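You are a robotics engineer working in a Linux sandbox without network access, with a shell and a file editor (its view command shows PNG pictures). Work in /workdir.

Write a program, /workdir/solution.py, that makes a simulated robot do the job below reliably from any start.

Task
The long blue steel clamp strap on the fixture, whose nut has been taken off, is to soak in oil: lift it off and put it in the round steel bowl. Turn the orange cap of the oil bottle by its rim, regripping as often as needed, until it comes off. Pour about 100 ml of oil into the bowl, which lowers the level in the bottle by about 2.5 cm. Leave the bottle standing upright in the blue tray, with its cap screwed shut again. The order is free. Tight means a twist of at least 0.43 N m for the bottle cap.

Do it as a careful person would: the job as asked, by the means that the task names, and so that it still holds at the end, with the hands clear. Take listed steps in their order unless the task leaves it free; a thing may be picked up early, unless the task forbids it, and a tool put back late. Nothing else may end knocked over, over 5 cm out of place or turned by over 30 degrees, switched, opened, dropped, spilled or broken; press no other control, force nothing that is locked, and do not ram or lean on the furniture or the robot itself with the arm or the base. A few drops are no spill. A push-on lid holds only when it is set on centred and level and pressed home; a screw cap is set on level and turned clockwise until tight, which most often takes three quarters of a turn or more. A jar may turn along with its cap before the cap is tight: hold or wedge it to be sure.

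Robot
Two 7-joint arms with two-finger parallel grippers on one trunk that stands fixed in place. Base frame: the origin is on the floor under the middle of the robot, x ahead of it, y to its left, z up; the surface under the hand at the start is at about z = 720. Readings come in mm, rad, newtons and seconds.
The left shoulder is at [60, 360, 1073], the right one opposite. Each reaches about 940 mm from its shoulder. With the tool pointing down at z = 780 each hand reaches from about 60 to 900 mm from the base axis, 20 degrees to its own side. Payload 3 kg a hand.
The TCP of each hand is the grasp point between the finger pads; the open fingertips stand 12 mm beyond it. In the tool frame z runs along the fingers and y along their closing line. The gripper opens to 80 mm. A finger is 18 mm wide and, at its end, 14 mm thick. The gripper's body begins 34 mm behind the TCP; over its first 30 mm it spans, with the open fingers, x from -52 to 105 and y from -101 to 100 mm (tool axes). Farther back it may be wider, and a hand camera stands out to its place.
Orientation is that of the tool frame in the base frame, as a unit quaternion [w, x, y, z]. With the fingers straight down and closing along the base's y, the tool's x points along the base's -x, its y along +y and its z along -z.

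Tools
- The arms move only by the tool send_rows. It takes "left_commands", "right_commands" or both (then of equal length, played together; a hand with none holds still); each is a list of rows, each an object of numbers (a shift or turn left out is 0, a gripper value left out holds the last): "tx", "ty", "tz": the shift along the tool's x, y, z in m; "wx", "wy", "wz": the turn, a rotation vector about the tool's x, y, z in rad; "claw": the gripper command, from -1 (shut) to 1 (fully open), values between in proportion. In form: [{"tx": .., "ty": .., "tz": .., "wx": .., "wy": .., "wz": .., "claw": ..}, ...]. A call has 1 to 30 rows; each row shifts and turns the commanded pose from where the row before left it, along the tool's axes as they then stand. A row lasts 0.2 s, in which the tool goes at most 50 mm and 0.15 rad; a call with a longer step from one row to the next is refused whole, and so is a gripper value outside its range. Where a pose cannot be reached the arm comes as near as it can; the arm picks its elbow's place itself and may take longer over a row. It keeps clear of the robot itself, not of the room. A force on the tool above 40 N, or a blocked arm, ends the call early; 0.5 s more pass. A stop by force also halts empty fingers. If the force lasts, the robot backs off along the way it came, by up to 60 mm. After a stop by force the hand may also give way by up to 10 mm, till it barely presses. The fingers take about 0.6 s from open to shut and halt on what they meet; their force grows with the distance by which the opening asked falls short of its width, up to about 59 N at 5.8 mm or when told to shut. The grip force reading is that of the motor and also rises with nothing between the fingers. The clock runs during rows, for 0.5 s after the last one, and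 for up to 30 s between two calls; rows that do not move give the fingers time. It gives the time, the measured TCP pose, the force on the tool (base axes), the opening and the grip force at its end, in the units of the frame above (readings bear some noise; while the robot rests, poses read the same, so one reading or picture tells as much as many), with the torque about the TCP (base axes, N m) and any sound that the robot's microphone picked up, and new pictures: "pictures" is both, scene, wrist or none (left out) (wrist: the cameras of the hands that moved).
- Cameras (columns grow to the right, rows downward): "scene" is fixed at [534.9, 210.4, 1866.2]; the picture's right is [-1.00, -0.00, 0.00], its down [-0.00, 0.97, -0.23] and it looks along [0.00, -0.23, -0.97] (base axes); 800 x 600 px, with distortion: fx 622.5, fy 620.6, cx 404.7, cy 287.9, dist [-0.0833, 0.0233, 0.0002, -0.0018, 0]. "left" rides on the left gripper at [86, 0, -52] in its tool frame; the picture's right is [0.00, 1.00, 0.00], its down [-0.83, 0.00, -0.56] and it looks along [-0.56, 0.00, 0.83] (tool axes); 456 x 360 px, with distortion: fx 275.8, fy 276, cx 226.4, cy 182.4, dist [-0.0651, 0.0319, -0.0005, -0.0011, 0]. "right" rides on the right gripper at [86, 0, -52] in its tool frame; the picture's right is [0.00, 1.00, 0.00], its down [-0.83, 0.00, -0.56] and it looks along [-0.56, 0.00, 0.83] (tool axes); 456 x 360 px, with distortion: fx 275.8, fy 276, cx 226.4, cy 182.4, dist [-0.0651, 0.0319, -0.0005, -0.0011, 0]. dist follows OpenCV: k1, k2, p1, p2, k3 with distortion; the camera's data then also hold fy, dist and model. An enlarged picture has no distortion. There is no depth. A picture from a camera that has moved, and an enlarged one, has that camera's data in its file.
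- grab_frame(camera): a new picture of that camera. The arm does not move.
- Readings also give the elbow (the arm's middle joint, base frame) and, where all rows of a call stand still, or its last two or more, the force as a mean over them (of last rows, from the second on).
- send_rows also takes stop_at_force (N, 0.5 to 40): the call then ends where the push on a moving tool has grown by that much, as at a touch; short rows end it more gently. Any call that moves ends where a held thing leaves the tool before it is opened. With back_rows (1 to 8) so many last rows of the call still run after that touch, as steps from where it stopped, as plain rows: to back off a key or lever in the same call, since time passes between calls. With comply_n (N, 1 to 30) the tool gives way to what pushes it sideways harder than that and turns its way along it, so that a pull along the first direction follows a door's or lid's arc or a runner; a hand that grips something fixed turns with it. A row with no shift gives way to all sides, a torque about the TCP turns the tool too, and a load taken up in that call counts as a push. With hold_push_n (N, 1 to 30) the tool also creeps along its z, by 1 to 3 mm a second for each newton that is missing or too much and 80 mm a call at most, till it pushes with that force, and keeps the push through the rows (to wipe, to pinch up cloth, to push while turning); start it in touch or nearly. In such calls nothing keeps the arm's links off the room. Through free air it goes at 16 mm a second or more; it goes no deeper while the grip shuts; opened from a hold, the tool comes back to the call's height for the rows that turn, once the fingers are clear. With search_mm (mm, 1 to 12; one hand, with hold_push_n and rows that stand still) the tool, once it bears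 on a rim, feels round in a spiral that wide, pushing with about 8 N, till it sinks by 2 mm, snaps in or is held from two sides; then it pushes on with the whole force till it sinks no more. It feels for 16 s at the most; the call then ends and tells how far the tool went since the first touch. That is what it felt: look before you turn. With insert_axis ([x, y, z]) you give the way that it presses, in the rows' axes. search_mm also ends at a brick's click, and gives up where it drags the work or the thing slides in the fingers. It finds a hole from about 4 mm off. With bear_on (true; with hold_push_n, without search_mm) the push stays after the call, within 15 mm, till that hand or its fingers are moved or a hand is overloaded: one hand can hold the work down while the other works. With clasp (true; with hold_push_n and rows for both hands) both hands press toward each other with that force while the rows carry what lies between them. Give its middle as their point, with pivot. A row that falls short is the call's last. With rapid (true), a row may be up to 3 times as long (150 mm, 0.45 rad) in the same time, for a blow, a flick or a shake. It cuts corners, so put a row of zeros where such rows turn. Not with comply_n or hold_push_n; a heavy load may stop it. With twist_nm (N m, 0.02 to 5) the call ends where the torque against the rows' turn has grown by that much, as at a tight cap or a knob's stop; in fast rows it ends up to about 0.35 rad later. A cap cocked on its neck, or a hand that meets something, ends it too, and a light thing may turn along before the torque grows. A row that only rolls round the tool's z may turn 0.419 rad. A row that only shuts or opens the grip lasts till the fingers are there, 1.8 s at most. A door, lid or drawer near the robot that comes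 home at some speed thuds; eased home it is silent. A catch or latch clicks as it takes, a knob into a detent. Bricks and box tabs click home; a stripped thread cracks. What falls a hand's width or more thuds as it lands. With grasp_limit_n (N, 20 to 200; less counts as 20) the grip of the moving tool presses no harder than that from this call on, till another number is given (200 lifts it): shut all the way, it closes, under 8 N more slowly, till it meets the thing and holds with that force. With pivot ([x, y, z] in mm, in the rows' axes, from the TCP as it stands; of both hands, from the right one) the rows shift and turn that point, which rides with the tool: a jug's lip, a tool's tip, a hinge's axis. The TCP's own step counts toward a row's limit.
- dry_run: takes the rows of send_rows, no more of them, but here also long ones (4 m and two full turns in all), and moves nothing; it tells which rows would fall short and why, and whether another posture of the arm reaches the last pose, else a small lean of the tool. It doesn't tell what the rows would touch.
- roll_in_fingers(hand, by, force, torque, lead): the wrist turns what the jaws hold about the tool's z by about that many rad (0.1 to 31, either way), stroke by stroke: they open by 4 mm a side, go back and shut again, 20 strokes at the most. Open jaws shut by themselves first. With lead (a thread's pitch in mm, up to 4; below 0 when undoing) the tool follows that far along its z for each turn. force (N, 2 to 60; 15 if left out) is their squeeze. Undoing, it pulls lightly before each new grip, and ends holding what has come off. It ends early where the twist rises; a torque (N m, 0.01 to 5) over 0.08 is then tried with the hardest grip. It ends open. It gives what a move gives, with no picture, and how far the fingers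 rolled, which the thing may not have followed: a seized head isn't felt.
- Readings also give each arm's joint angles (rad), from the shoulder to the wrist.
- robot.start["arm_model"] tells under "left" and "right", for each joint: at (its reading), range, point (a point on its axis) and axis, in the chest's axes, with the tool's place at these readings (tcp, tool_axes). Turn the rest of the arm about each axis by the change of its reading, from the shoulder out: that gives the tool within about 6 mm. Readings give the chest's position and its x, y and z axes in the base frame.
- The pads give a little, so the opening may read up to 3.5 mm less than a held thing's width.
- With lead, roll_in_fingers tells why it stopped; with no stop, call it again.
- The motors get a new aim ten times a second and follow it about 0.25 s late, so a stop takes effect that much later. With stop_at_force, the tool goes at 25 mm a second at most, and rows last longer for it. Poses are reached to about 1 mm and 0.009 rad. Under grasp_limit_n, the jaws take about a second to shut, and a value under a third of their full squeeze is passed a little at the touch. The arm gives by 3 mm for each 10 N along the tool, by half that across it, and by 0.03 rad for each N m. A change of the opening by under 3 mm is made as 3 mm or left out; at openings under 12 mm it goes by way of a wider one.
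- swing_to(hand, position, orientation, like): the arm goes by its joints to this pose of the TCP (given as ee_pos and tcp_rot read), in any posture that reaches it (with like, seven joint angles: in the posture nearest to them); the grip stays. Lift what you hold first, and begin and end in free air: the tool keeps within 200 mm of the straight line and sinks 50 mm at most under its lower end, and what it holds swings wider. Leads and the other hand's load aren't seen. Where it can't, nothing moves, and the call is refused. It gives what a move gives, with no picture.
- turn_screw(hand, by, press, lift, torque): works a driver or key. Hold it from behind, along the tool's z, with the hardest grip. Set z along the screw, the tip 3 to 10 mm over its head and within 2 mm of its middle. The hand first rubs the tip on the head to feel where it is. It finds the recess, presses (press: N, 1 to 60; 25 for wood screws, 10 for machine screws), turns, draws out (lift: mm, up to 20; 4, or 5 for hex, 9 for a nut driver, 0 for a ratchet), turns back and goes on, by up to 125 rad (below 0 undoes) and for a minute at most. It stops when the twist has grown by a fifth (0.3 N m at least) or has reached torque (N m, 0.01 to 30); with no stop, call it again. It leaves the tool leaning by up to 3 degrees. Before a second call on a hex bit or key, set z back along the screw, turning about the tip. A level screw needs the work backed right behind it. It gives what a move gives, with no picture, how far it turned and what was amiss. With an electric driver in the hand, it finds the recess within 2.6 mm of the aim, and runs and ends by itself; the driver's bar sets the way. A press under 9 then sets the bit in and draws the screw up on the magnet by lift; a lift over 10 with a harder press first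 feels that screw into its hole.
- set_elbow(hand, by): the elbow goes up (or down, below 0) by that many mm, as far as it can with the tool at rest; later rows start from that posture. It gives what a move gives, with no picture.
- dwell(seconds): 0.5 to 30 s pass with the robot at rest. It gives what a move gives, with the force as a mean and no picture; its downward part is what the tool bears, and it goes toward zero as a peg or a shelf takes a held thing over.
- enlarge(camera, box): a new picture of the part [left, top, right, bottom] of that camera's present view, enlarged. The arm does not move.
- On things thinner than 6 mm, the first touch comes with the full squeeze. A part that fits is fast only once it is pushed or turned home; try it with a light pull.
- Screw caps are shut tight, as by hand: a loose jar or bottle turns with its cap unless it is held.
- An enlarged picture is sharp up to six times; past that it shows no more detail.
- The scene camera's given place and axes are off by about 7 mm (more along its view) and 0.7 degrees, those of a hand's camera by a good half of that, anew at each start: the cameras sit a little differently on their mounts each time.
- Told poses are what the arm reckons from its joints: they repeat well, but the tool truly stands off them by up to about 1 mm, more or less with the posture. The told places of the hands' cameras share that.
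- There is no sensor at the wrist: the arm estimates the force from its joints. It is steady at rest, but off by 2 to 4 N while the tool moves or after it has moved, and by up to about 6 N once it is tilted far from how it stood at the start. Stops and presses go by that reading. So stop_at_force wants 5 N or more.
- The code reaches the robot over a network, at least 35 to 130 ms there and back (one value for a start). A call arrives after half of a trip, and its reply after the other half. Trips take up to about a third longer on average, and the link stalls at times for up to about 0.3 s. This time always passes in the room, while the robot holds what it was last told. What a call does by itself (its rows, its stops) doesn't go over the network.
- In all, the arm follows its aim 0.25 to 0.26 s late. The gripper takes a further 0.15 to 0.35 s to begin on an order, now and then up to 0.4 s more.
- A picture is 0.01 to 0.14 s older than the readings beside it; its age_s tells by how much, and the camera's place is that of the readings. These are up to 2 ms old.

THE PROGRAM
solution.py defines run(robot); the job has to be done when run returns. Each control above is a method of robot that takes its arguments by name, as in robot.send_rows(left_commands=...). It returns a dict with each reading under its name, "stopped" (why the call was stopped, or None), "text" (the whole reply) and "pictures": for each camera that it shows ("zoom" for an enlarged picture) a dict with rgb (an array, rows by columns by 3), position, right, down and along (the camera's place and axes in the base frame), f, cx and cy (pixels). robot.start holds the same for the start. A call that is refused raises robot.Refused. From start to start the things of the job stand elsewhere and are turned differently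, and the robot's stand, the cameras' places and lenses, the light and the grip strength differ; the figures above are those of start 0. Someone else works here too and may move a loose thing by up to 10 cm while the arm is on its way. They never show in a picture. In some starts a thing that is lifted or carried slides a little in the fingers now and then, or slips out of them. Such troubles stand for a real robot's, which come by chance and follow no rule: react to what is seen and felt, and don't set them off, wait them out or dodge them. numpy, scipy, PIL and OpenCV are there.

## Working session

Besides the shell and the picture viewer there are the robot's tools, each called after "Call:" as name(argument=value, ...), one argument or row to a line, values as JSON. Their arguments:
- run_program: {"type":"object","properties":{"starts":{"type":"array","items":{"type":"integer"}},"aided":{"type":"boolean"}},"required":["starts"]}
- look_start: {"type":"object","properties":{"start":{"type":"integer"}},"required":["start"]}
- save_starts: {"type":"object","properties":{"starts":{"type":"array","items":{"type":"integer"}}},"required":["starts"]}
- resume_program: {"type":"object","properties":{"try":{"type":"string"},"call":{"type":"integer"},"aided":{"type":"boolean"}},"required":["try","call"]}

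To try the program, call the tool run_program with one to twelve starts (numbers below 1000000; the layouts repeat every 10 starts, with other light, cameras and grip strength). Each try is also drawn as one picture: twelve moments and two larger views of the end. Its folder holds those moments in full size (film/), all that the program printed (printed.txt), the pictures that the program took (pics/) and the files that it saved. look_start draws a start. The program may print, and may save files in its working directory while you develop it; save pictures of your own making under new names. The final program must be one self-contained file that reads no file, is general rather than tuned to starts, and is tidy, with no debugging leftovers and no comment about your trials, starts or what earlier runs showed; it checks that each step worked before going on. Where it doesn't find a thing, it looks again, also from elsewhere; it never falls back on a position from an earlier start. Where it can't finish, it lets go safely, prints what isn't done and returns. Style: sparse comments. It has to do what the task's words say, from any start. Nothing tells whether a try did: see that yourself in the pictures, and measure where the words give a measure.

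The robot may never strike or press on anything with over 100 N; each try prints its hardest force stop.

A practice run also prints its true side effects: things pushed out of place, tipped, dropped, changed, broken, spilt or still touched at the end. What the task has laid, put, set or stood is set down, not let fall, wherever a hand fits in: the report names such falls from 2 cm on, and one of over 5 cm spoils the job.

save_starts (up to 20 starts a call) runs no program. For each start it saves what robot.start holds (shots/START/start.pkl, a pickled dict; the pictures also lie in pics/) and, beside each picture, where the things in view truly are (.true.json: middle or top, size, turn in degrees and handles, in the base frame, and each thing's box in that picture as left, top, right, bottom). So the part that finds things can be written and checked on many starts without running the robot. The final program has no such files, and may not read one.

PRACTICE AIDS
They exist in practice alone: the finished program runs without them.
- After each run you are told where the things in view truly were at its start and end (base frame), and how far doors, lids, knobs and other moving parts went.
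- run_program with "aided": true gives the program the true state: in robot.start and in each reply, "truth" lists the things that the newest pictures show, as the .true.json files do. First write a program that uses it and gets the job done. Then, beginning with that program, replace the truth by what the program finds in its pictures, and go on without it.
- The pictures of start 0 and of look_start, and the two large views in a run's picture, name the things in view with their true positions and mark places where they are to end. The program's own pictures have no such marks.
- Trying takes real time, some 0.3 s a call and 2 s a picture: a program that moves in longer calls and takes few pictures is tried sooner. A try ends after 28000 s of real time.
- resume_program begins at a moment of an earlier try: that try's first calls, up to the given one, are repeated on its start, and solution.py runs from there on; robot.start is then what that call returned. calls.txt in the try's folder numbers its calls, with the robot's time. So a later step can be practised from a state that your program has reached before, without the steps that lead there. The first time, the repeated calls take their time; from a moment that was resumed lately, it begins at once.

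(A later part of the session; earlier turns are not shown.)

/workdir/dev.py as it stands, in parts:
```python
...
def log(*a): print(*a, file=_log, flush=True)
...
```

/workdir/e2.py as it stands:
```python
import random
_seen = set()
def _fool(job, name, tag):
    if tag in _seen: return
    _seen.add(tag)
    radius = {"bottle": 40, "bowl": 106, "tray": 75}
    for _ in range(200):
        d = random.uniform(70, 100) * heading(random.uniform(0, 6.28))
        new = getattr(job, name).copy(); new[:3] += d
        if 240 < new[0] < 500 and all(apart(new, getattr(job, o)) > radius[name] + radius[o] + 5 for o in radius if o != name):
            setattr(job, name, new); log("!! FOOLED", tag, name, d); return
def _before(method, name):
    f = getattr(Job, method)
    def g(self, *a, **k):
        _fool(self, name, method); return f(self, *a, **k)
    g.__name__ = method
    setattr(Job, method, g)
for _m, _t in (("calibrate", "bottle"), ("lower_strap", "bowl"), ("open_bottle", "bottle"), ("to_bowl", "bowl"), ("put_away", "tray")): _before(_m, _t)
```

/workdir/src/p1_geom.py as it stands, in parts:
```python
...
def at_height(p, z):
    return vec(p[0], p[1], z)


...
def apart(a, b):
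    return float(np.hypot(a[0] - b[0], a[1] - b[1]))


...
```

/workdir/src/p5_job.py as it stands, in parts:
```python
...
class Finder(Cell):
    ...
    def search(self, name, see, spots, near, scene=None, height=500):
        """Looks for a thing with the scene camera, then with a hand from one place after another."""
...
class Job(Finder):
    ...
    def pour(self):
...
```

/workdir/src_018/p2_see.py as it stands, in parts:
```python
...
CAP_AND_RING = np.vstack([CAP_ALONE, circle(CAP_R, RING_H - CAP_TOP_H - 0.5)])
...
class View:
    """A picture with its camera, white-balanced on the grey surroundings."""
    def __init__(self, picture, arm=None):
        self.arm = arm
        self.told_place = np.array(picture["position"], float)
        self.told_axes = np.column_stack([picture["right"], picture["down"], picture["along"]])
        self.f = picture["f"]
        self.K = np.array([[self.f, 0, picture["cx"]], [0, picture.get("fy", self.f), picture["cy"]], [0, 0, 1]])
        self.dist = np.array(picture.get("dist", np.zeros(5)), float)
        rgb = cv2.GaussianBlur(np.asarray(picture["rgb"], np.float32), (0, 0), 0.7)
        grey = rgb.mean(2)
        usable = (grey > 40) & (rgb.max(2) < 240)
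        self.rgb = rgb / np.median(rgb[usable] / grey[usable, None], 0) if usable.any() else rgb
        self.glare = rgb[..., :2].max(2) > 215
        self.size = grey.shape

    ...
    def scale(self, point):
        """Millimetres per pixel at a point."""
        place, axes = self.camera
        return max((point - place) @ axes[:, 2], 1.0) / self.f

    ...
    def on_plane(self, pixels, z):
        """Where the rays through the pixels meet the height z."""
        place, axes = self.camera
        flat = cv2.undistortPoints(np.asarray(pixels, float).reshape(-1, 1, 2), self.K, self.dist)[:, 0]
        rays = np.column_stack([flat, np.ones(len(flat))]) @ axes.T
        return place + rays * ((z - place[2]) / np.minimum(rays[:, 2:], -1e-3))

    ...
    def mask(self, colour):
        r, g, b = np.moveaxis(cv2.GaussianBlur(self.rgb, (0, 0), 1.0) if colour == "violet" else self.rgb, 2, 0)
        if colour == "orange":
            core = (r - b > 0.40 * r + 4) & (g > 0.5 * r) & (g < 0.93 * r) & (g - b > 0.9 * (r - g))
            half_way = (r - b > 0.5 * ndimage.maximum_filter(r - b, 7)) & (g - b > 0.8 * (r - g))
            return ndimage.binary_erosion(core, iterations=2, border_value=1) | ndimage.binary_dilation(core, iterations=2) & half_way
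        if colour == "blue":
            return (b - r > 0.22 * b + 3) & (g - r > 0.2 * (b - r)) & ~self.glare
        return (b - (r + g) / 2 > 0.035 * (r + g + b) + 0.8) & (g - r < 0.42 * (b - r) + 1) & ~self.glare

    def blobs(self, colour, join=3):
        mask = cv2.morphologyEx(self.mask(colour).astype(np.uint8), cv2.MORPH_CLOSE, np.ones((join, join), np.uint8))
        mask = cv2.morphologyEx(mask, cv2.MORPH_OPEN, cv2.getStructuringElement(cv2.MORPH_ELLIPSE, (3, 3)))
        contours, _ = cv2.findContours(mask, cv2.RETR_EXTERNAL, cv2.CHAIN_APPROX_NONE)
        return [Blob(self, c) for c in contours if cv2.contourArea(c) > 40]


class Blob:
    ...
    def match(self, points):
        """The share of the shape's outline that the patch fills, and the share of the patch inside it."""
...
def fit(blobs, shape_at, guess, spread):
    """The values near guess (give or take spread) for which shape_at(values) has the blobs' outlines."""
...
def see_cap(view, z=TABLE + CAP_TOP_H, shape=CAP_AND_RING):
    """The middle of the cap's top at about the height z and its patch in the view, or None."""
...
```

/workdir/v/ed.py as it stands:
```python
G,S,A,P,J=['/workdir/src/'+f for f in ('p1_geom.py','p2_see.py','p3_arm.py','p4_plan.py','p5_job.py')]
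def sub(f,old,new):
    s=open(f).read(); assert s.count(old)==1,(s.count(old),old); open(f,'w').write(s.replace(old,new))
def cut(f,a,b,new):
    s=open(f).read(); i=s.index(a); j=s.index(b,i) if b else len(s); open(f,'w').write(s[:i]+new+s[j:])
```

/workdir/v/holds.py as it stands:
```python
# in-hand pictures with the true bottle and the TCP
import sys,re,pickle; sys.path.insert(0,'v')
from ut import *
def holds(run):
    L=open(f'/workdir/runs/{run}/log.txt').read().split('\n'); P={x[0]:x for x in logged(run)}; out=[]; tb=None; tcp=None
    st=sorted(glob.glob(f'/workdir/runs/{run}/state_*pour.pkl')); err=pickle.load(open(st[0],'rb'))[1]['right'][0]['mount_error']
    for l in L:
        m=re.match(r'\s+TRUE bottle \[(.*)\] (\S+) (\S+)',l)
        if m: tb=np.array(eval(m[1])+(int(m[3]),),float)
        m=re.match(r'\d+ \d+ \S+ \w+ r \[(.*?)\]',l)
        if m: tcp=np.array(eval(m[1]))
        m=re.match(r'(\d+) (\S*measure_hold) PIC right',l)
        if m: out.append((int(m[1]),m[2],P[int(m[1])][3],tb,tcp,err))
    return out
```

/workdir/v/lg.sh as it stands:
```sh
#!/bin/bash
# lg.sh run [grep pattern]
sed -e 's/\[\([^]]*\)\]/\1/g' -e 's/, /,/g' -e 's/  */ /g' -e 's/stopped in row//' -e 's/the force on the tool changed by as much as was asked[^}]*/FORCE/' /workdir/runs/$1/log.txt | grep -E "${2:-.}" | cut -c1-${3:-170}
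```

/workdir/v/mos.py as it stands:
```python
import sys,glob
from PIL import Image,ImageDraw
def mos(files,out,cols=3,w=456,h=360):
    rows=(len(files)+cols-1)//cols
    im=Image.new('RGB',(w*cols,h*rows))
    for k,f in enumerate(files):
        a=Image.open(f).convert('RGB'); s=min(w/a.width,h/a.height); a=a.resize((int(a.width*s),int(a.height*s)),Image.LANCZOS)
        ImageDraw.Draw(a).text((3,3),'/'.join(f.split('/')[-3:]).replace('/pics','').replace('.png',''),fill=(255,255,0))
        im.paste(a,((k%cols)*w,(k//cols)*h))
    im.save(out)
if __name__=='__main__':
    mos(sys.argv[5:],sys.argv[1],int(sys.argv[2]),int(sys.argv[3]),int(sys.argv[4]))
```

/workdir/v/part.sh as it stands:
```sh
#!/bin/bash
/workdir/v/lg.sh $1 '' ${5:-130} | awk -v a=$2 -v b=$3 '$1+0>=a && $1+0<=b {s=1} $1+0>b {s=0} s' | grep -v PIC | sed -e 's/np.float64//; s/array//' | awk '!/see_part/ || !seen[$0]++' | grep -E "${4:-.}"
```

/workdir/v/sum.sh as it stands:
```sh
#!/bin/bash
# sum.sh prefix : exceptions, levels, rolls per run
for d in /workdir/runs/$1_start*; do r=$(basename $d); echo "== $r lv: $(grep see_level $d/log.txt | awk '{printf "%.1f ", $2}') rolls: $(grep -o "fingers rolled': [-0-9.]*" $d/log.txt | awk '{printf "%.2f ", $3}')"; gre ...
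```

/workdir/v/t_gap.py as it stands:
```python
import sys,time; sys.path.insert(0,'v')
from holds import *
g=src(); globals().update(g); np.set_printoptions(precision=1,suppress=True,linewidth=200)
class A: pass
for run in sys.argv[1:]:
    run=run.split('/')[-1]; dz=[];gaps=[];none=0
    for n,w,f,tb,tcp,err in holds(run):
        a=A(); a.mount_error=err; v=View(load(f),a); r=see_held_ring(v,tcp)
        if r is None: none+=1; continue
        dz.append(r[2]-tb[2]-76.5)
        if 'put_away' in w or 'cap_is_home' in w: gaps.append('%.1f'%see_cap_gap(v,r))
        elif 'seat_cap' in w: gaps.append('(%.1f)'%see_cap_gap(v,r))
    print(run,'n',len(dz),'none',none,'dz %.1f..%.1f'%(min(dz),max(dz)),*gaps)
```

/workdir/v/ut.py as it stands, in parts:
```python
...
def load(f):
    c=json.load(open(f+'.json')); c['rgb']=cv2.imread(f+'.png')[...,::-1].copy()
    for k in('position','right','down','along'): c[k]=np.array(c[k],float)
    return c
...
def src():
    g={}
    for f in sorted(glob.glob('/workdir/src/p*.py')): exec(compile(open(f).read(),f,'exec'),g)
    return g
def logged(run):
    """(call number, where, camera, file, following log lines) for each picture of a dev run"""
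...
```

```bash
cd /workdir; v/sum.sh 021; python3 - <<'E'
import sys; sys.path.insert(0,'v')
from ut import *
from mos import mos
L=logged('021_start50')
fs=[]
for n,w,c,f,ls in L:
    if n<60 and ('strap' in w or c=='scene'): print(n,w,f[-12:],[l.strip() for l in ls if 'strap' in l]); fs.append(f+'.png')
mos(fs[:6],'/tmp/m.png',3)
E
```

```text
== 021_start50 lv: 95.4 95.4 94.6 94.6 78.1 78.0 72.3 72.4 69.2 69.3  rolls: -5.76 4.29 0.02 
      1 !! FOOLED calibrate bottle [84.7 17.7  0. ]
      9 !! 20 Again the strap was not seen from close by
      1 !! FOOLED open_bottle bottle [ 62.4 -46.4   0. ]
      1 !! 56 Again the bottle was not where it had been seen
      1 !! FOOLED to_bowl bowl [-71.5  22.4   0. ]
      1 !! 86 Again the bowl had been moved
      1 !! FOOLED put_away tray [ 69.8 -67.8   0. ]
      1 !! 155 Again the tray was not where it had been seen
== 021_start51 lv: 82.6 82.6 82.2 82.2 66.3 66.1 58.8 58.9  rolls: -4.89 4.28 0.04 
      1 !! FOOLED calibrate bottle [22.6 71.5  0. ]
      1 !! FOOLED lower_strap bowl [27.8 67.3  0. ]
      1 !! 29 Again the bowl was not where it had been seen
      1 !! FOOLED open_bottle bottle [65.6 27.8  0. ]
      1 !! 45 Again the bottle was not where it had been seen
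      1 !! FOOLED to_bowl bowl [-32.4  91.6   0. ]
      1 !! 75 Again the bowl had been moved
      1 !! FOOLED put_away tray [-41.4 -88.4   0. ]
      1 !! 136 Again the tray was not where it had been seen
== 021_start53 lv: 82.3 82.3 81.9 82.0 65.1 65.1 57.4 57.4  rolls: -5.93 4.35 0.04 
      1 !! FOOLED calibrate bottle [71.9 69.3  0. ]
      1 !! FOOLED lower_strap bowl [-47.6  85.8   0. ]
      1 !! 28 Again the bowl had been moved
      1 !! FOOLED open_bottle bottle [20.4 68.5  0. ]
      1 !! 43 Again the bottle was not where it had been seen
      1 !! FOOLED to_bowl bowl [27.4 83.3  0. ]
      1 !! 73 Again the bowl had been moved
      1 !! FOOLED put_away tray [-74.9  47.1   0. ]
      1 !! 134 Again the tray was not where it had been seen
== 021_start54 lv: 81.1 81.1 80.7 80.6 65.1 65.0 56.2 56.2  rolls: -5.24 4.29 0.04 
      1 !! FOOLED calibrate bottle [  4.  -72.5   0. ]
      1 !! FOOLED lower_strap bowl [  6.  -73.3   0. ]
      1 !! 31 Again the bowl had been moved
      1 !! FOOLED open_bottle bottle [28.5 67.3  0. ]
      1 !! 47 Again the bottle was not where it had been seen
      1 !! FOOLED to_bowl bowl [-64.2  48.4   0. ]
      1 !! 76 Again the bowl had been moved
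      1 !! FOOLED put_away tray [-77.3  44.3   0. ]
      1 !! 135 Slipped the right hand lost what it held
      2 !! 145 Again the bottle was not where it had been seen
      1 !! 162 Again the tray was not where it had been seen
== 021_start56 lv: 82.1 82.1 81.6 81.6 65.8 65.8 55.9 55.9  rolls: -5.93 4.17 0.02 
      1 !! FOOLED calibrate bottle [71.5 67.9  0. ]
      1 !! FOOLED lower_strap bowl [93.2 11.4  0. ]
      1 !! 33 Again the bowl had been moved
      1 !! FOOLED open_bottle bottle [42.7 85.   0. ]
      2 !! 49 Again the bottle was not where it had been seen
      1 !! FOOLED to_bowl bowl [ 78.9 -14.3   0. ]
      1 !! 81 Again the bowl had been moved
      1 !! FOOLED put_away tray [-43.3 -66.6   0. ]
      1 !! 144 Again the tray was not where it had been seen
== 021_start58 lv: 97.7 97.7 97.6 97.6 81.5 81.5 71.8 71.8  rolls: -5.58 4.28 0.04 
      1 !! FOOLED calibrate bottle [75.4 12.2  0. ]
      1 !! FOOLED lower_strap bowl [29.6 85.2  0. ]
      1 !! 30 Again the bowl had been moved
      1 !! FOOLED open_bottle bottle [ 23.6 -89.3   0. ]
      1 !! 44 Again the bottle was not where it had been seen
      1 !! FOOLED to_bowl bowl [ 49.6 -68.6   0. ]
      1 !! 74 Again the bowl had been moved
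      1 !! FOOLED put_away tray [45.7 88.2  0. ]
      1 !! 136 Again the tray was not where it had been seen
3 survey cs/004_scene ['see_strap [828.9 145.9 949.9 -80.2]']
20 soak_strap>lift_strap ics/025_left ['see_strap None']
22 soak_strap>search cs/028_scene ['see_strap [829.1 145.9 949.9 -80.2]']
24 soak_strap>lift_strap ics/030_left ['see_strap None']
26 soak_strap>search cs/033_scene ['see_strap [829.1 145.9 949.9 -80.2]']
28 soak_strap>lift_strap ics/035_left ['see_strap None']
30 soak_strap>search cs/038_scene ['see_strap [829.  145.9 949.9 -80.3]']
32 soak_strap>lift_strap ics/040_left ['see_strap None']
34 soak_strap>search cs/043_scene ['see_strap [828.9 145.9 949.9 -80.3]']
36 soak_strap>lift_strap ics/045_left ['see_strap None']
38 soak_strap>search cs/048_scene ['see_strap [829.  145.8 949.9 -80.3]']
40 soak_strap>lift_strap ics/050_left ['see_strap None']
42 soak_strap>search cs/053_scene ['see_strap [829.  145.9 949.9 -80.4]']
44 soak_strap>lift_strap ics/055_left ['see_strap None']
46 soak_strap>search cs/058_scene ['see_strap [829.  145.9 949.9 -80.3]']
48 soak_strap>lift_strap ics/060_left ['see_strap None']
50 soak_strap>search cs/063_scene ['see_strap [829.1 145.8 949.9 -80.3]']
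52 soak_strap>lift_strap ics/065_left ['see_strap None']
```

View /tmp/m.png

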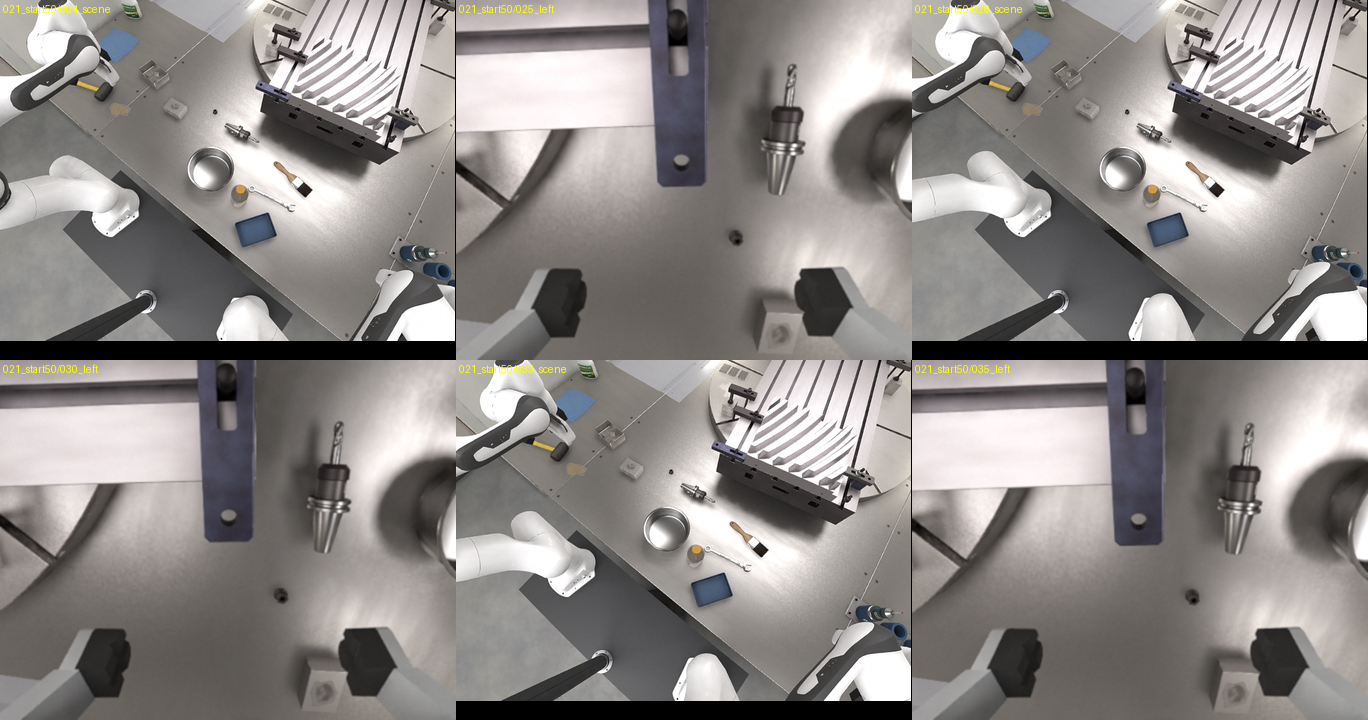

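```bash
cd /workdir; v/part.sh 021_start54 130 178 . 130 | sed -e 's/put_away>//' | grep -v held_ring;  v/part.sh 021_start56 40 60 'see_|!!' 130
```

```text
130 333 close_bottle send l 256.6,96.0,961.9 o 52.1 F -1,1,-3 
 see_cap_gap 4.200000000000001
!! FOOLED put_away tray -77.3 44.3 0. 
132 339 park>go send l 373.6,574.0,1150.5 o 52.1 F -1,0,-2 
134 341 lift_bottle send r 250.2,92.7,830.2 o 72.8 F 0,2,-4 
 TRUE bottle 255,96,826 -116.0 0
 TRUE cap 255,95,916 125.0 0
135 343 lift_bottle send r 250.1,93.6,885.7 o 39.2 F 1,2,2 {'stopped': ' 6 (right hand): the held thing left the tool; th
 TRUE bottle 255,96,814 -107.0 0
 TRUE cap 255,97,904 134.0 0
!! 135 Slipped the right hand lost what it held
136 344 after_slip send r 250.1,93.5,884.4 o 80.1 F 2,1,-1 
137 347 after_slip dwel r 250.1,93.5,884.4 o 80.1 F 2,1,-1 
138 349 after_slip send r 180.6,53.8,884.8 o 80.1 F 2,3,-2 
139 351 after_slip send r 180.6,53.0,944.7 o 80.1 F 2,2,-1 
140 354 hold_bottle>go send r 148.3,67.4,952.6 o 80.1 F 3,2,0 
 see_cap None
142 356 hold_bottle send r 148.9,68.5,954.2 o 80.1 F 3,1,0 
143 362 hold_bottle>park>go send r 397.4,-454.9,1127.2 o 80.1 F 0,1,0 
 TRUE tray 411,-406,735 108.0 0
144 364 hold_bottle>park>go send r 374.2,-574.7,1150.3 o 80.1 F 0,1,1 
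 see_cap 256.5 87.4 911. 
!! 145 Again the bottle was not where it had been seen
146 370 hold_bottle>go send r 310.6,-7.2,953.9 o 80.1 F 0,3,-2 
 see_cap 255.5 97.9 911. 
148 371 hold_bottle send r 311.9,-8.2,953.1 o 80.1 F 0,4,0 
!! 148 Again the bottle was not where it had been seen
149 373 hold_bottle>go send r 283.9,-8.6,952.8 o 80.1 F 0,4,-2 
 see_cap 255.4 98.2 911. 
151 375 hold_bottle send r 277.5,16.3,888.3 o 80.1 F 2,1,-2 
 see_cap 255.4 98.7 910.9
153 378 hold_bottle send r 272.0,35.1,817.5 o 80.1 F 3,2,-2 
154 382 hold_bottle>grip_bottle send r 255.9,93.3,817.6 o 80.1 F 0,2,-2 
155 383 hold_bottle>grip_bottle send r 256.0,93.1,817.6 o 72.8 F 1,2,-2 
157 385 lift_bottle send r 256.2,93.1,829.9 o 72.8 F 0,3,-4 
 TRUE bottle 255,96,826 -107.0 0
 TRUE cap 255,96,916 134.0 0
158 388 lift_bottle send r 256.7,93.2,918.1 o 72.8 F 1,3,-4 
 TRUE bottle 256,96,914 -107.0 0
 TRUE cap 256,96,1004 134.0 0
160 394 hover_bottle>go send r 332.0,-375.8,921.9 o 72.8 F 0,4,-3 
 TRUE bottle 332,-373,918 -122.0 0
 TRUE cap 332,-372,1007 119.0 0
161 399 view_tray>look_at>go send l 325.0,-210.0,1080.0 o 52.1 F 1,1,-3 
 see_tray 409.6 -407.7 734.6 107.6
!! 162 Again the tray was not where it had been seen
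163 404 park>go send l 373.2,575.0,1148.5 o 52.1 F -1,-1,-2 
165 407 hover_bottle>go send r 408.7,-413.6,921.6 o 72.8 F 0,2,-4 
 TRUE bottle 409,-410,918 -122.0 1
 TRUE cap 408,-410,1007 119.0 1
166 411 view_tray>look_at>go send l 390.7,-247.8,1078.4 o 52.1 F 2,-1,-3 
 see_tray 410.6 -408.5 734.7 107.4
169 414 stand_bottle send r 411.5,-413.8,866.1 o 72.8 F 0,3,-3 
 TRUE bottle 411,-411,862 -122.0 0
 TRUE cap 411,-410,952 119.0 0
170 417 stand_bottle send r 412.5,-414.4,822.0 o 72.8 F 2,3,-1 {'stopped': " 14 (right hand): FORCE} 
 TRUE bottle 412,-411,818 -122.0 0
 TRUE cap 412,-411,908 119.0 0
172 418 stand_bottle send r 411.4,-413.9,821.9 o 80.1 F 2,3,-1 
173 420 leave_bottle send r 412.3,-483.9,821.9 o 80.1 F 0,4,-2 
174 423 leave_bottle send r 412.1,-503.8,961.9 o 80.1 F 1,3,-2 
175 428 park>go send l 374.8,574.9,1149.4 o 52.1 F 1,-2,-2 
176 431 bottle_in_tray>look_at>go send r 452.1,-414.3,1058.7 o 80.1 F 0,1,0 
 see_tray 411.6 -405.2 734.7 107.8
 see_cap 411.9 -410. 914.9
178 434 park>go send r 372.4,-573.8,1150.5 o 80.1 F 0,1,0 
 see_strap_in True
!! FOOLED open_bottle bottle 42.7 85. 0. 
 see_cap None
 see_cap 308. -257.5 911. 
!! 49 Again the bottle was not where it had been seen
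 see_cap 299.6 -248.5 911. 
!! 52 Again the bottle was not where it had been seen
 see_cap 299. -248.4 911. 
 see_cap 299.2 -248.9 911.2
```

```bash
cd /workdir && python3 - <<'E'
import sys; sys.path.insert(0,'v')
from ut import *
from mos import mos
L=logged('021_start54')
fs=[]
for n,w,c,f,ls in L:
    if 135<n<153: print(n,w,f[-12:],[l.strip() for l in ls]); fs.append(f+'.png')
mos(fs[:6],'/tmp/m.png',3)
g=src(); globals().update(g)
v=View(load(fs[0][:-4]))
for b in v.blobs('orange'):
    pixel,sides,_=cv2.minAreaRect(b.contour); m=v.on_plane(pixel,902)[0]; print(pixel,sides,m,max(sides)*v.scale(m))
    top = fit([b], lambda v: CAP_AND_RING + v, at_height(m, 911), [20, 20, 1]); print(top,b.match(CAP_AND_RING+top))
E
```

```text
141 put_away>hold_bottle cs/172_right ['see_cap None']
145 put_away>hold_bottle>find_bottle>search cs/176_scene ['see_cap [256.5  87.4 911. ]']
147 put_away>hold_bottle cs/178_right ['see_cap [255.5  97.9 911. ]']
150 put_away>hold_bottle cs/181_right ['see_cap [255.4  98.2 911. ]']
152 put_away>hold_bottle cs/183_right ['see_cap [255.4  98.7 910.9]']
(224.88038635253906, 305.77508544921875) (70.05323791503906, 22.566558837890625) [179.30186325  77.21563627 902.        ] 37.20579743977878
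[196.64445653  81.57076194 911.15948647] (0.13142857142857142, 0.7496296296296296)
(216.0027618408203, 207.32852172851562) (74.6252212524414, 56.13549041748047) [258.13822767 105.65627349 902.        ] 58.33351029801801
[254.14056095  97.03574238 910.91041447] (0.9447004608294931, 0.7347670250896058)
```

View /tmp/m.png

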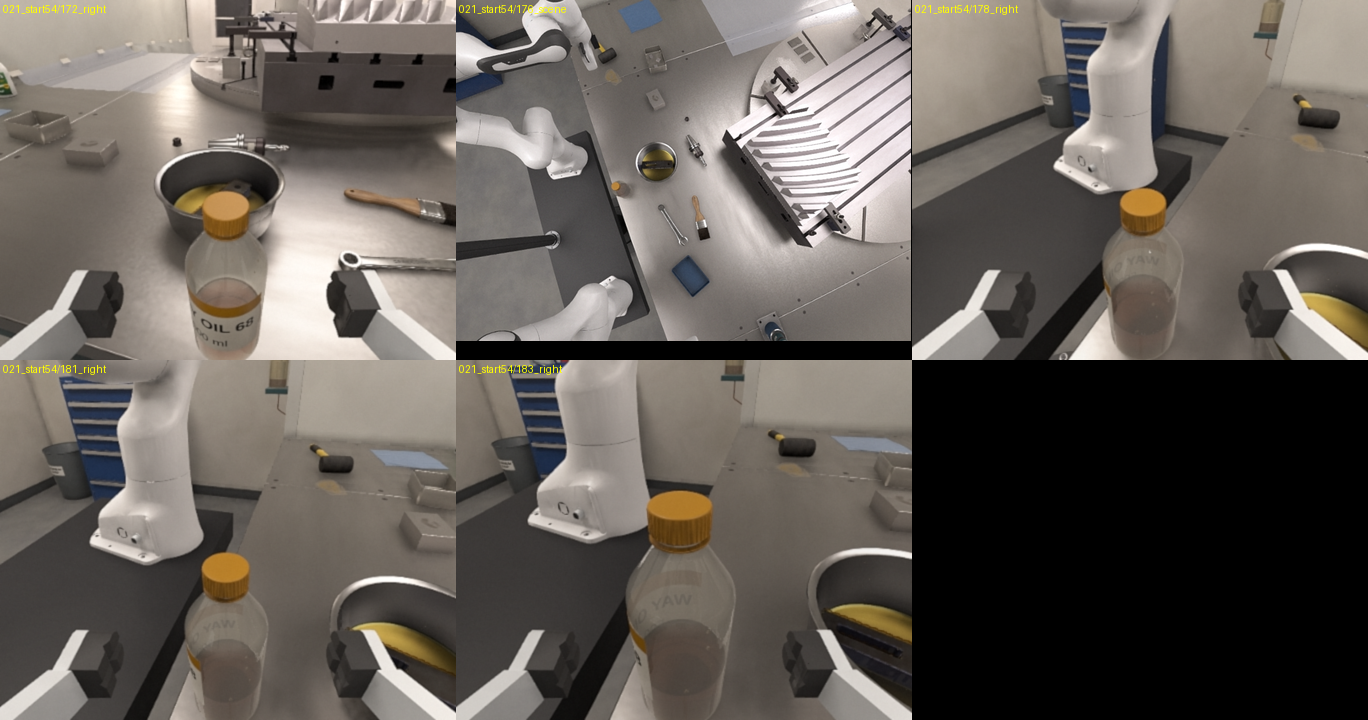

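```bash
cd /workdir && cat > v/t_col.py <<'E'
import sys; sys.path.insert(0,'v')
from ut import *
g=src(); globals().update(g); np.set_printoptions(precision=2,suppress=True,linewidth=200)
for d in sorted(glob.glob('runs/01[78]_start*')+glob.glob('runs/021_start*')):
    run=d[5:]; L=logged(run); cap=[];oil=[];raw=[]
    for n,w,c,f,ls in L:
        if any('see_cap [' in l for l in ls) and c!='scene':
            p=load(f); v=View(p); s=see_cap(v)
            if s is None: continue
            m=np.zeros(v.size,np.uint8); cv2.drawContours(m,[s[1].contour],-1,1,-1); m=cv2.erode(m,np.ones((5,5),np.uint8))>0
            cap.append(v.rgb[m]); raw.append(p['rgb'][m][:,0])
    f=[x for x in L if x[1]=='pour>tip'][-1][3]; v=View(load(f)); r,gg,b=np.moveaxis(v.rgb,2,0)
    core=(r-b>0.4*r+4)&(gg>0.5*r); core[230:]=0; core=ndimage.binary_erosion(core,iterations=2); o=v.rgb[core]
    cap=np.vstack(cap); raw=np.concatenate(raw); q=lambda a,ps:np.percentile(a,ps) if len(a) else None
    lo=raw<225
    print(run,'cap g/r',q((cap[:,1]/cap[:,0])[lo],[1,50,99,99.9]),'bright %.2f'%(1-lo.mean()),q((cap[:,1]/cap[:,0])[~lo],[50,99]),'oil',len(o),q(o[:,1]/o[:,0],[5,25,50,95]))
E
python3 v/t_col.py
```

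```text
017_start20 cap g/r [0.7  0.73 0.8  0.87] bright 0.00 None oil 1921 [0.72 0.79 0.88 0.91]
017_start31 cap g/r [0.69 0.75 0.8  0.84] bright 0.00 None oil 1058 [0.84 0.86 0.87 0.9 ]
017_start38 cap g/r [0.7  0.75 0.79 0.87] bright 0.03 [0.79 0.8 ] oil 1411 [0.72 0.75 0.88 0.91]
017_start40 cap g/r [0.7  0.73 0.79 0.88] bright 0.00 None oil 1287 [0.86 0.87 0.88 0.9 ]
017_start41 cap g/r [0.69 0.74 0.81 0.87] bright 0.00 None oil 1055 [0.81 0.85 0.87 0.89]
017_start42 cap g/r [0.65 0.72 0.79 0.83] bright 0.00 None oil 2242 [0.86 0.88 0.89 0.9 ]
017_start43 cap g/r [0.7  0.73 0.81 0.87] bright 0.00 None oil 2402 [0.72 0.84 0.87 0.9 ]
017_start44 cap g/r [0.7  0.74 0.8  0.84] bright 0.00 [0.76 0.78] oil 2358 [0.73 0.74 0.89 0.91]
018_start1000 cap g/r [0.7  0.73 0.81 0.85] bright 0.00 None oil 2460 [0.73 0.75 0.88 0.9 ]
018_start1001 cap g/r [0.71 0.76 0.81 0.88] bright 0.00 None oil 3 [0.84 0.85 0.86 0.87]
018_start1002 cap g/r [0.7  0.73 0.81 0.87] bright 0.00 None oil 1202 [0.74 0.89 0.89 0.91]
018_start1003 cap g/r [0.69 0.73 0.81 0.87] bright 0.00 None oil 2055 [0.73 0.85 0.87 0.89]
018_start1004 cap g/r [0.7  0.73 0.79 0.86] bright 0.00 None oil 3400 [0.72 0.86 0.87 0.89]
018_start1005 cap g/r [0.7  0.73 0.8  0.85] bright 0.00 None oil 4187 [0.72 0.74 0.88 0.91]
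018_start1006 cap g/r [0.69 0.73 0.8  0.89] bright 0.00 None oil 2783 [0.72 0.73 0.87 0.89]
018_start1007 cap g/r [0.7  0.73 0.8  0.88] bright 0.00 None oil 3182 [0.87 0.87 0.88 0.9 ]
018_start1008 cap g/r [0.69 0.75 0.8  0.88] bright 0.03 [0.79 0.8 ] oil 1668 [0.72 0.74 0.88 0.9 ]
018_start1009 cap g/r [0.7  0.74 0.8  0.86] bright 0.00 None oil 1587 [0.86 0.88 0.89 0.91]
021_start50 cap g/r [0.69 0.73 0.8  0.88] bright 0.00 None oil 466 [0.72 0.73 0.73 0.76]
021_start51 cap g/r [0.7  0.74 0.8  0.84] bright 0.00 None oil 877 [0.88 0.88 0.89 0.9 ]
021_start53 cap g/r [0.7  0.74 0.82 0.88] bright 0.00 None oil 1841 [0.73 0.76 0.88 0.91]
021_start54 cap g/r [0.7  0.74 0.82 0.85] bright 0.09 [0.79 0.82] oil 239 [0.73 0.73 0.74 0.78]
021_start56 cap g/r [0.7  0.74 0.8  0.86] bright 0.00 None oil 1748 [0.71 0.73 0.79 0.9 ]
021_start58 cap g/r [0.69 0.74 0.8  0.87] bright 0.02 [0.76 0.78] oil 2456 [0.72 0.73 0.89 0.92]
```

```bash
cd /workdir && sed -e 's#(cap\[:,1\]/cap\[:,0\])#((cap[:,0]-cap[:,1])/(cap[:,0]-cap[:,2]))#g' -e 's#q(o\[:,1\]/o\[:,0\],\[5,25,50,95\])#q(((o[:,0]-o[:,1])/(o[:,0]-o[:,2]))[o[:,1]>0.83*o[:,0]],[5,50,95,99])#' -e 's#\[1,50,99,99.9\]#[0.1,1,50,99]#' -e 's#\[50,99\]#[1,50]#' v/t_col.py > /tmp/t.py; python3 /tmp/t.py | cut -c1-130 | awk 'NR%2'; cat v/t_shots.py
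```

```text
017_start20 cap g/r [0.34 0.35 0.39 0.43] bright 0.00 None oil 1921 [0.18 0.22 0.25 0.27]
017_start38 cap g/r [0.34 0.35 0.37 0.43] bright 0.03 [0.36 0.39] oil 1411 [0.18 0.22 0.27 0.29]
017_start41 cap g/r [0.35 0.35 0.38 0.43] bright 0.00 None oil 1055 [0.2  0.23 0.27 0.28]
017_start43 cap g/r [0.34 0.34 0.38 0.43] bright 0.00 None oil 2402 [0.18 0.23 0.27 0.29]
018_start1000 cap g/r [0.33 0.34 0.38 0.42] bright 0.00 None oil 2460 [0.19 0.22 0.25 0.26]
018_start1002 cap g/r [0.35 0.35 0.39 0.44] bright 0.00 None oil 1202 [0.19 0.21 0.24 0.24]
018_start1004 cap g/r [0.35 0.36 0.39 0.45] bright 0.00 None oil 3400 [0.2  0.23 0.25 0.27]
018_start1006 cap g/r [0.35 0.36 0.39 0.43] bright 0.00 None oil 2783 [0.21 0.24 0.26 0.27]
018_start1008 cap g/r [0.35 0.36 0.38 0.43] bright 0.03 [0.37 0.38] oil 1668 [0.21 0.24 0.27 0.27]
021_start50 cap g/r [0.34 0.34 0.38 0.43] bright 0.00 None oil 466 None
021_start53 cap g/r [0.34 0.35 0.38 0.42] bright 0.00 None oil 1841 [0.18 0.22 0.28 0.3 ]
021_start56 cap g/r [0.35 0.35 0.38 0.42] bright 0.00 None oil 1748 [0.21 0.24 0.26 0.27]
import sys; sys.path.insert(0,'v')
from ut import *
from multiprocessing import Pool
g=src(); globals().update(g)
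LAY={0:((839,120),(426,147),(404,-33),(340,-175)),1:((839,120),(302,174),(308,-84),(304,-245)),2:((939,270),(482,356),(421,41),(394,-267)),3:((839,20),(311,8),(366,-226),(361,-627)),4:((839,120),(461,163),(253,98),(411,-406)),5:((839,20),(388,211),(346,-95),(407,-336)),6:((839,70),(343,35),(299,-250),(287,-673)),7:((839,20),(382,255),(457,-127),(396,-382)),8:((839,70),(307,270),(249,-17),(280,-254)),9:((839,120),(322,109),(321,-121),(351,-352))}
def one(s):
    out=[]
    for cam in ('scene','left','right'):
        f=f'/workdir/shots/{s}/pics/000_{cam}'; v=View(load(f)); th=json.load(open(f+'.true.json'))['things']; T=LAY[s%10]
        c=see_cap(v)
        for name,key,t,found in (('S','long stop strap',T[0],see_strap(v)),('W','rinse bowl',T[1],see_bowl(v,vec(400,50),480)),('C','bottle cap',T[2],c and c[0]),('T','hardware tray',T[3],see_tray(v))):
            box=[x['box'] for x in th if x['name']==key and 'box' in x and apart(x.get('centre',x.get('top')),t)<10]
            inside=box and box[0][0]>1 and box[0][1]>1 and box[0][2]<v.size[1]-2 and box[0][3]<v.size[0]-2
            if found is not None: out.append((s,cam,name,'ok' if apart(found,t)<40 else 'FALSE',apart(found,t),found))
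            elif inside: out.append((s,cam,name,'miss',0,box[0]))
    return out
if __name__=='__main__':
    S=sorted(int(d) for d in os.listdir('/workdir/shots'))
    with Pool(2) as P: R=sum(P.map(one,S),[])
    import collections,pickle; print(sorted(collections.Counter((r[2],r[1],r[3]) for r in R).items())); pickle.dump(R,open('/tmp/R.pkl','wb'))
    for r in R:
        if r[3]=='FALSE': print(r)
    ims=[]
    for r in R:
        if r[3]=='miss' and r[2] in (sys.argv[1:] or 'SWCT'):
            im=load(f'/workdir/shots/{r[0]}/pics/000_{r[1]}')['rgb']; b=r[5]; w=int(max(b[2]-b[0],b[3]-b[1])*1.4)+10
            c=cv2.resize(cv2.getRectSubPix(im,(w,w),((b[0]+b[2])/2,(b[1]+b[3])/2)),(140,140)); cv2.putText(c,f'{r[0]}{r[1][0]}{r[2]}',(2,12),0,.45,(0,255,0)); ims.append((r[2],c))
    ims=[i for _,i in sorted(ims,key=lambda x:x[0])]
    ims+=[ims[0]*0]*(-len(ims)%12); save('/tmp/m.png',np.vstack([np.hstack(ims[i:i+12]) for i in range(0,len(ims),12)]))
```

```bash
cd /workdir && python3 v/t_shots.py C | cut -c1-900; python3 - <<'E'
import sys; sys.path.insert(0,'v')
from ed import *
cut(S,'        if colour == "orange":','        if colour == "blue"','''        if colour == "orange":
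            oily = (ndimage.gaussian_filter(r - g - 0.3 * (r - b), 1.0) < 0) & ~self.burnt
            core = (r - b > 0.40 * r + 4) & (g > 0.5 * r) & (g < 0.93 * r) & (g - b > 0.9 * (r - g)) & ~oily
            half_way = (r - b > 0.5 * ndimage.maximum_filter(r - b, 7)) & (g - b > 0.8 * (r - g)) & ~oily
            inner = ndimage.binary_erosion(core, iterations=2, border_value=1)
            return inner | ndimage.binary_dilation(core, iterations=2) & half_way
''')
sub(S,"        self.glare = rgb[..., :2].max(2) > 215\n","        self.glare, self.burnt = rgb[..., :2].max(2) > 215, rgb[..., 0] > 240\n")
E
python3 v/t_shots.py C | cut -c1-900; python3 v/t_gap.py runs/017_start* | cut -c1-120
cat > v/t_caps.py <<'E'
# compare see_cap now with the logged results
import sys,pickle; sys.path.insert(0,'v')
from ut import *
g=src(); globals().update(g); np.set_printoptions(precision=1,suppress=True,linewidth=200)
class A: pass
for d in sys.argv[1:]:
    run=d.split('/')[-1]; st=pickle.load(open(sorted(glob.glob(f'runs/{run}/state_*pour.pkl'))[0],'rb'))[1]; out=[]
    for n,w,c,f,ls in logged(run):
        l=[x for x in ls if 'see_cap ' in x]
        if not l or 'calibrate' in w: continue
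        a=None
        if c!='scene': a=A(); a.mount_error=st[c][0]['mount_error']
        old=None if 'None' in l[0] else np.array(l[0].split('[')[1].split(']')[0].split(),float)
        s=see_cap(View(load(f),a),915 if 'in_tray' in w else 911)
        out.append('-' if s is None and old is None else 'LOST' if s is None else 'NEW' if old is None else '%.1f'%apart(s[0],old))
    print(run,*out)
E
python3 v/t_caps.py runs/021* runs/018*
```

```text
[(('C', 'right', 'ok'), 7), (('C', 'scene', 'miss'), 5), (('C', 'scene', 'ok'), 75), (('S', 'left', 'miss'), 20), (('S', 'left', 'ok'), 53), (('S', 'right', 'miss'), 12), (('S', 'right', 'ok'), 22), (('S', 'scene', 'FALSE'), 1), (('S', 'scene', 'miss'), 1), (('S', 'scene', 'ok'), 78), (('T', 'right', 'ok'), 2), (('T', 'scene', 'ok'), 73), (('W', 'left', 'ok'), 24), (('W', 'scene', 'miss'), 5), (('W', 'scene', 'ok'), 75)]
(115, 'scene', 'S', 'FALSE', 46.13282003731813, array([850.56895129, -24.65866602, 949.97325116,  -1.3843061 ]))
[(('C', 'right', 'ok'), 7), (('C', 'scene', 'miss'), 5), (('C', 'scene', 'ok'), 75), (('S', 'left', 'miss'), 20), (('S', 'left', 'ok'), 53), (('S', 'right', 'miss'), 12), (('S', 'right', 'ok'), 22), (('S', 'scene', 'FALSE'), 1), (('S', 'scene', 'miss'), 1), (('S', 'scene', 'ok'), 78), (('T', 'right', 'ok'), 2), (('T', 'scene', 'ok'), 73), (('W', 'left', 'ok'), 24), (('W', 'scene', 'miss'), 5), (('W', 'scene', 'ok'), 75)]
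(115, 'scene', 'S', 'FALSE', 46.13282003731813, array([850.56895129, -24.65866602, 949.97325116,  -1.3843061 ]))
017_start20 n 20 none 0 dz -0.6..0.4 (9.8) 5.0 4.6 4.6 4.6 4.6 4.4
017_start31 n 22 none 0 dz -2.2..-0.8 (9.8) 4.0 3.8 3.8 3.8 3.8 3.8
017_start38 n 22 none 0 dz -2.6..-1.6 (9.8) 5.0 4.8 4.8 4.8 4.6 4.4
017_start40 n 22 none 0 dz -1.3..0.0 (9.8) 4.8 4.6 4.6 4.4 4.4 4.4
017_start41 n 28 none 0 dz -1.4..2.3 (9.8) 5.2 5.0 4.8 4.8 4.8 4.8
017_start42 n 44 none 0 dz 0.6..1.9 (7.2) 4.6 (7.2) 4.8 (7.4) 4.8 (7.2) 4.8 (7.4) 5.0 (7.4) 5.0 (7.4) 4.8 (7.4) 4.8 (7.4
017_start43 n 24 none 0 dz -2.2..-0.9 (9.8) 5.4 5.2 5.0 5.2 5.2 5.2
017_start44 n 20 none 0 dz -1.5..-0.3 (9.8) 4.4 4.4 4.4 4.4 4.4 4.2
021_start50 0.0 0.0 0.0 0.0 0.0 0.0 0.0
021_start51 0.0 0.0 0.0 0.0 0.0 0.1 0.0
021_start53 0.0 0.0 0.0 0.0 0.0 0.0 0.0
021_start54 0.0 0.0 0.0 0.0 0.0 0.0 NEW 0.0 0.0 0.0 0.0 0.0
021_start56 0.1 - 0.0 0.0 0.0 0.1 0.0 0.0 0.0
021_start58 0.0 0.1 0.0 0.0 0.0 0.0 0.0
018_start1000 0.0 0.0 0.0 0.0 0.1 0.0
018_start1001 0.0 0.0 0.1 0.0 0.0 0.0
018_start1002 0.0 0.0 0.0 0.0 0.0 0.1
018_start1003 0.0 0.1 0.0 0.0 0.0 0.1
018_start1004 0.1 0.1 0.0 0.0 0.0 0.0
018_start1005 0.1 0.0 0.0 0.1 0.1 0.0
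018_start1006 0.0 0.1 0.0 0.0 0.0 0.1 0.1 0.0
018_start1007 0.0 0.0 0.0 0.0 0.0 0.0
018_start1008 0.0 0.0 0.0 0.0 0.1 0.1
018_start1009 0.1 0.0 0.0 0.1 0.0 0.1
```

```bash
cd /workdir && python3 - <<'E'
import re,glob,numpy as np
out=[]
for f in sorted(glob.glob('runs/0*/log.txt')):
    tcp=None
    for l in open(f):
        m=re.match(r'\d+ \d+ \S*seat_cap\S* send l \[(.*?)\]',l)
        if m: tcp=np.array(eval(m[1]))
        m=re.search(r'see_part \[(.*?)\]',l)
        if m and tcp is not None:
            d=np.array(m[1].split(),float)-tcp
            if abs(d[2])<25: out.append(d); 
            tcp=None
out=np.array(out); print(len(out), np.sort(out[:,2]).round(1)[[0,1,2,3,-3,-2,-1]], np.sort(np.hypot(out[:,0],out[:,1])).round(1)[-6:])
E
grep -l Slipped runs/*/log.txt | tr '\n' ' '; ls runs | wc -l; python3 - <<'E'
import json
print([ (t['name'],t.get('size')) for t in json.load(open('/workdir/shots/6/pics/000_scene.true.json'))['things']][:14])
E
```

```text
57 [-0.1  0.3  0.3  0.7  5.4  5.9  5.9] [1.5 1.5 1.5 1.6 1.6 3.1]
runs/015_start34/log.txt runs/017_start43/log.txt runs/018_start1003/log.txt runs/021_start54/log.txt 85
[('long stop strap', [157.0, 38.0, 20.0]), ('rinse bowl', [212.0, 207.0, 81.0]), ('way oil bottle', [74.0, 74.0, 188.0]), ('nut tray', [154.0, 104.0]), ('bottle cap', [36.0, 36.0, 16.0]), ('front left clamp stud', [22.0, 26.0, 66.0])]
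```

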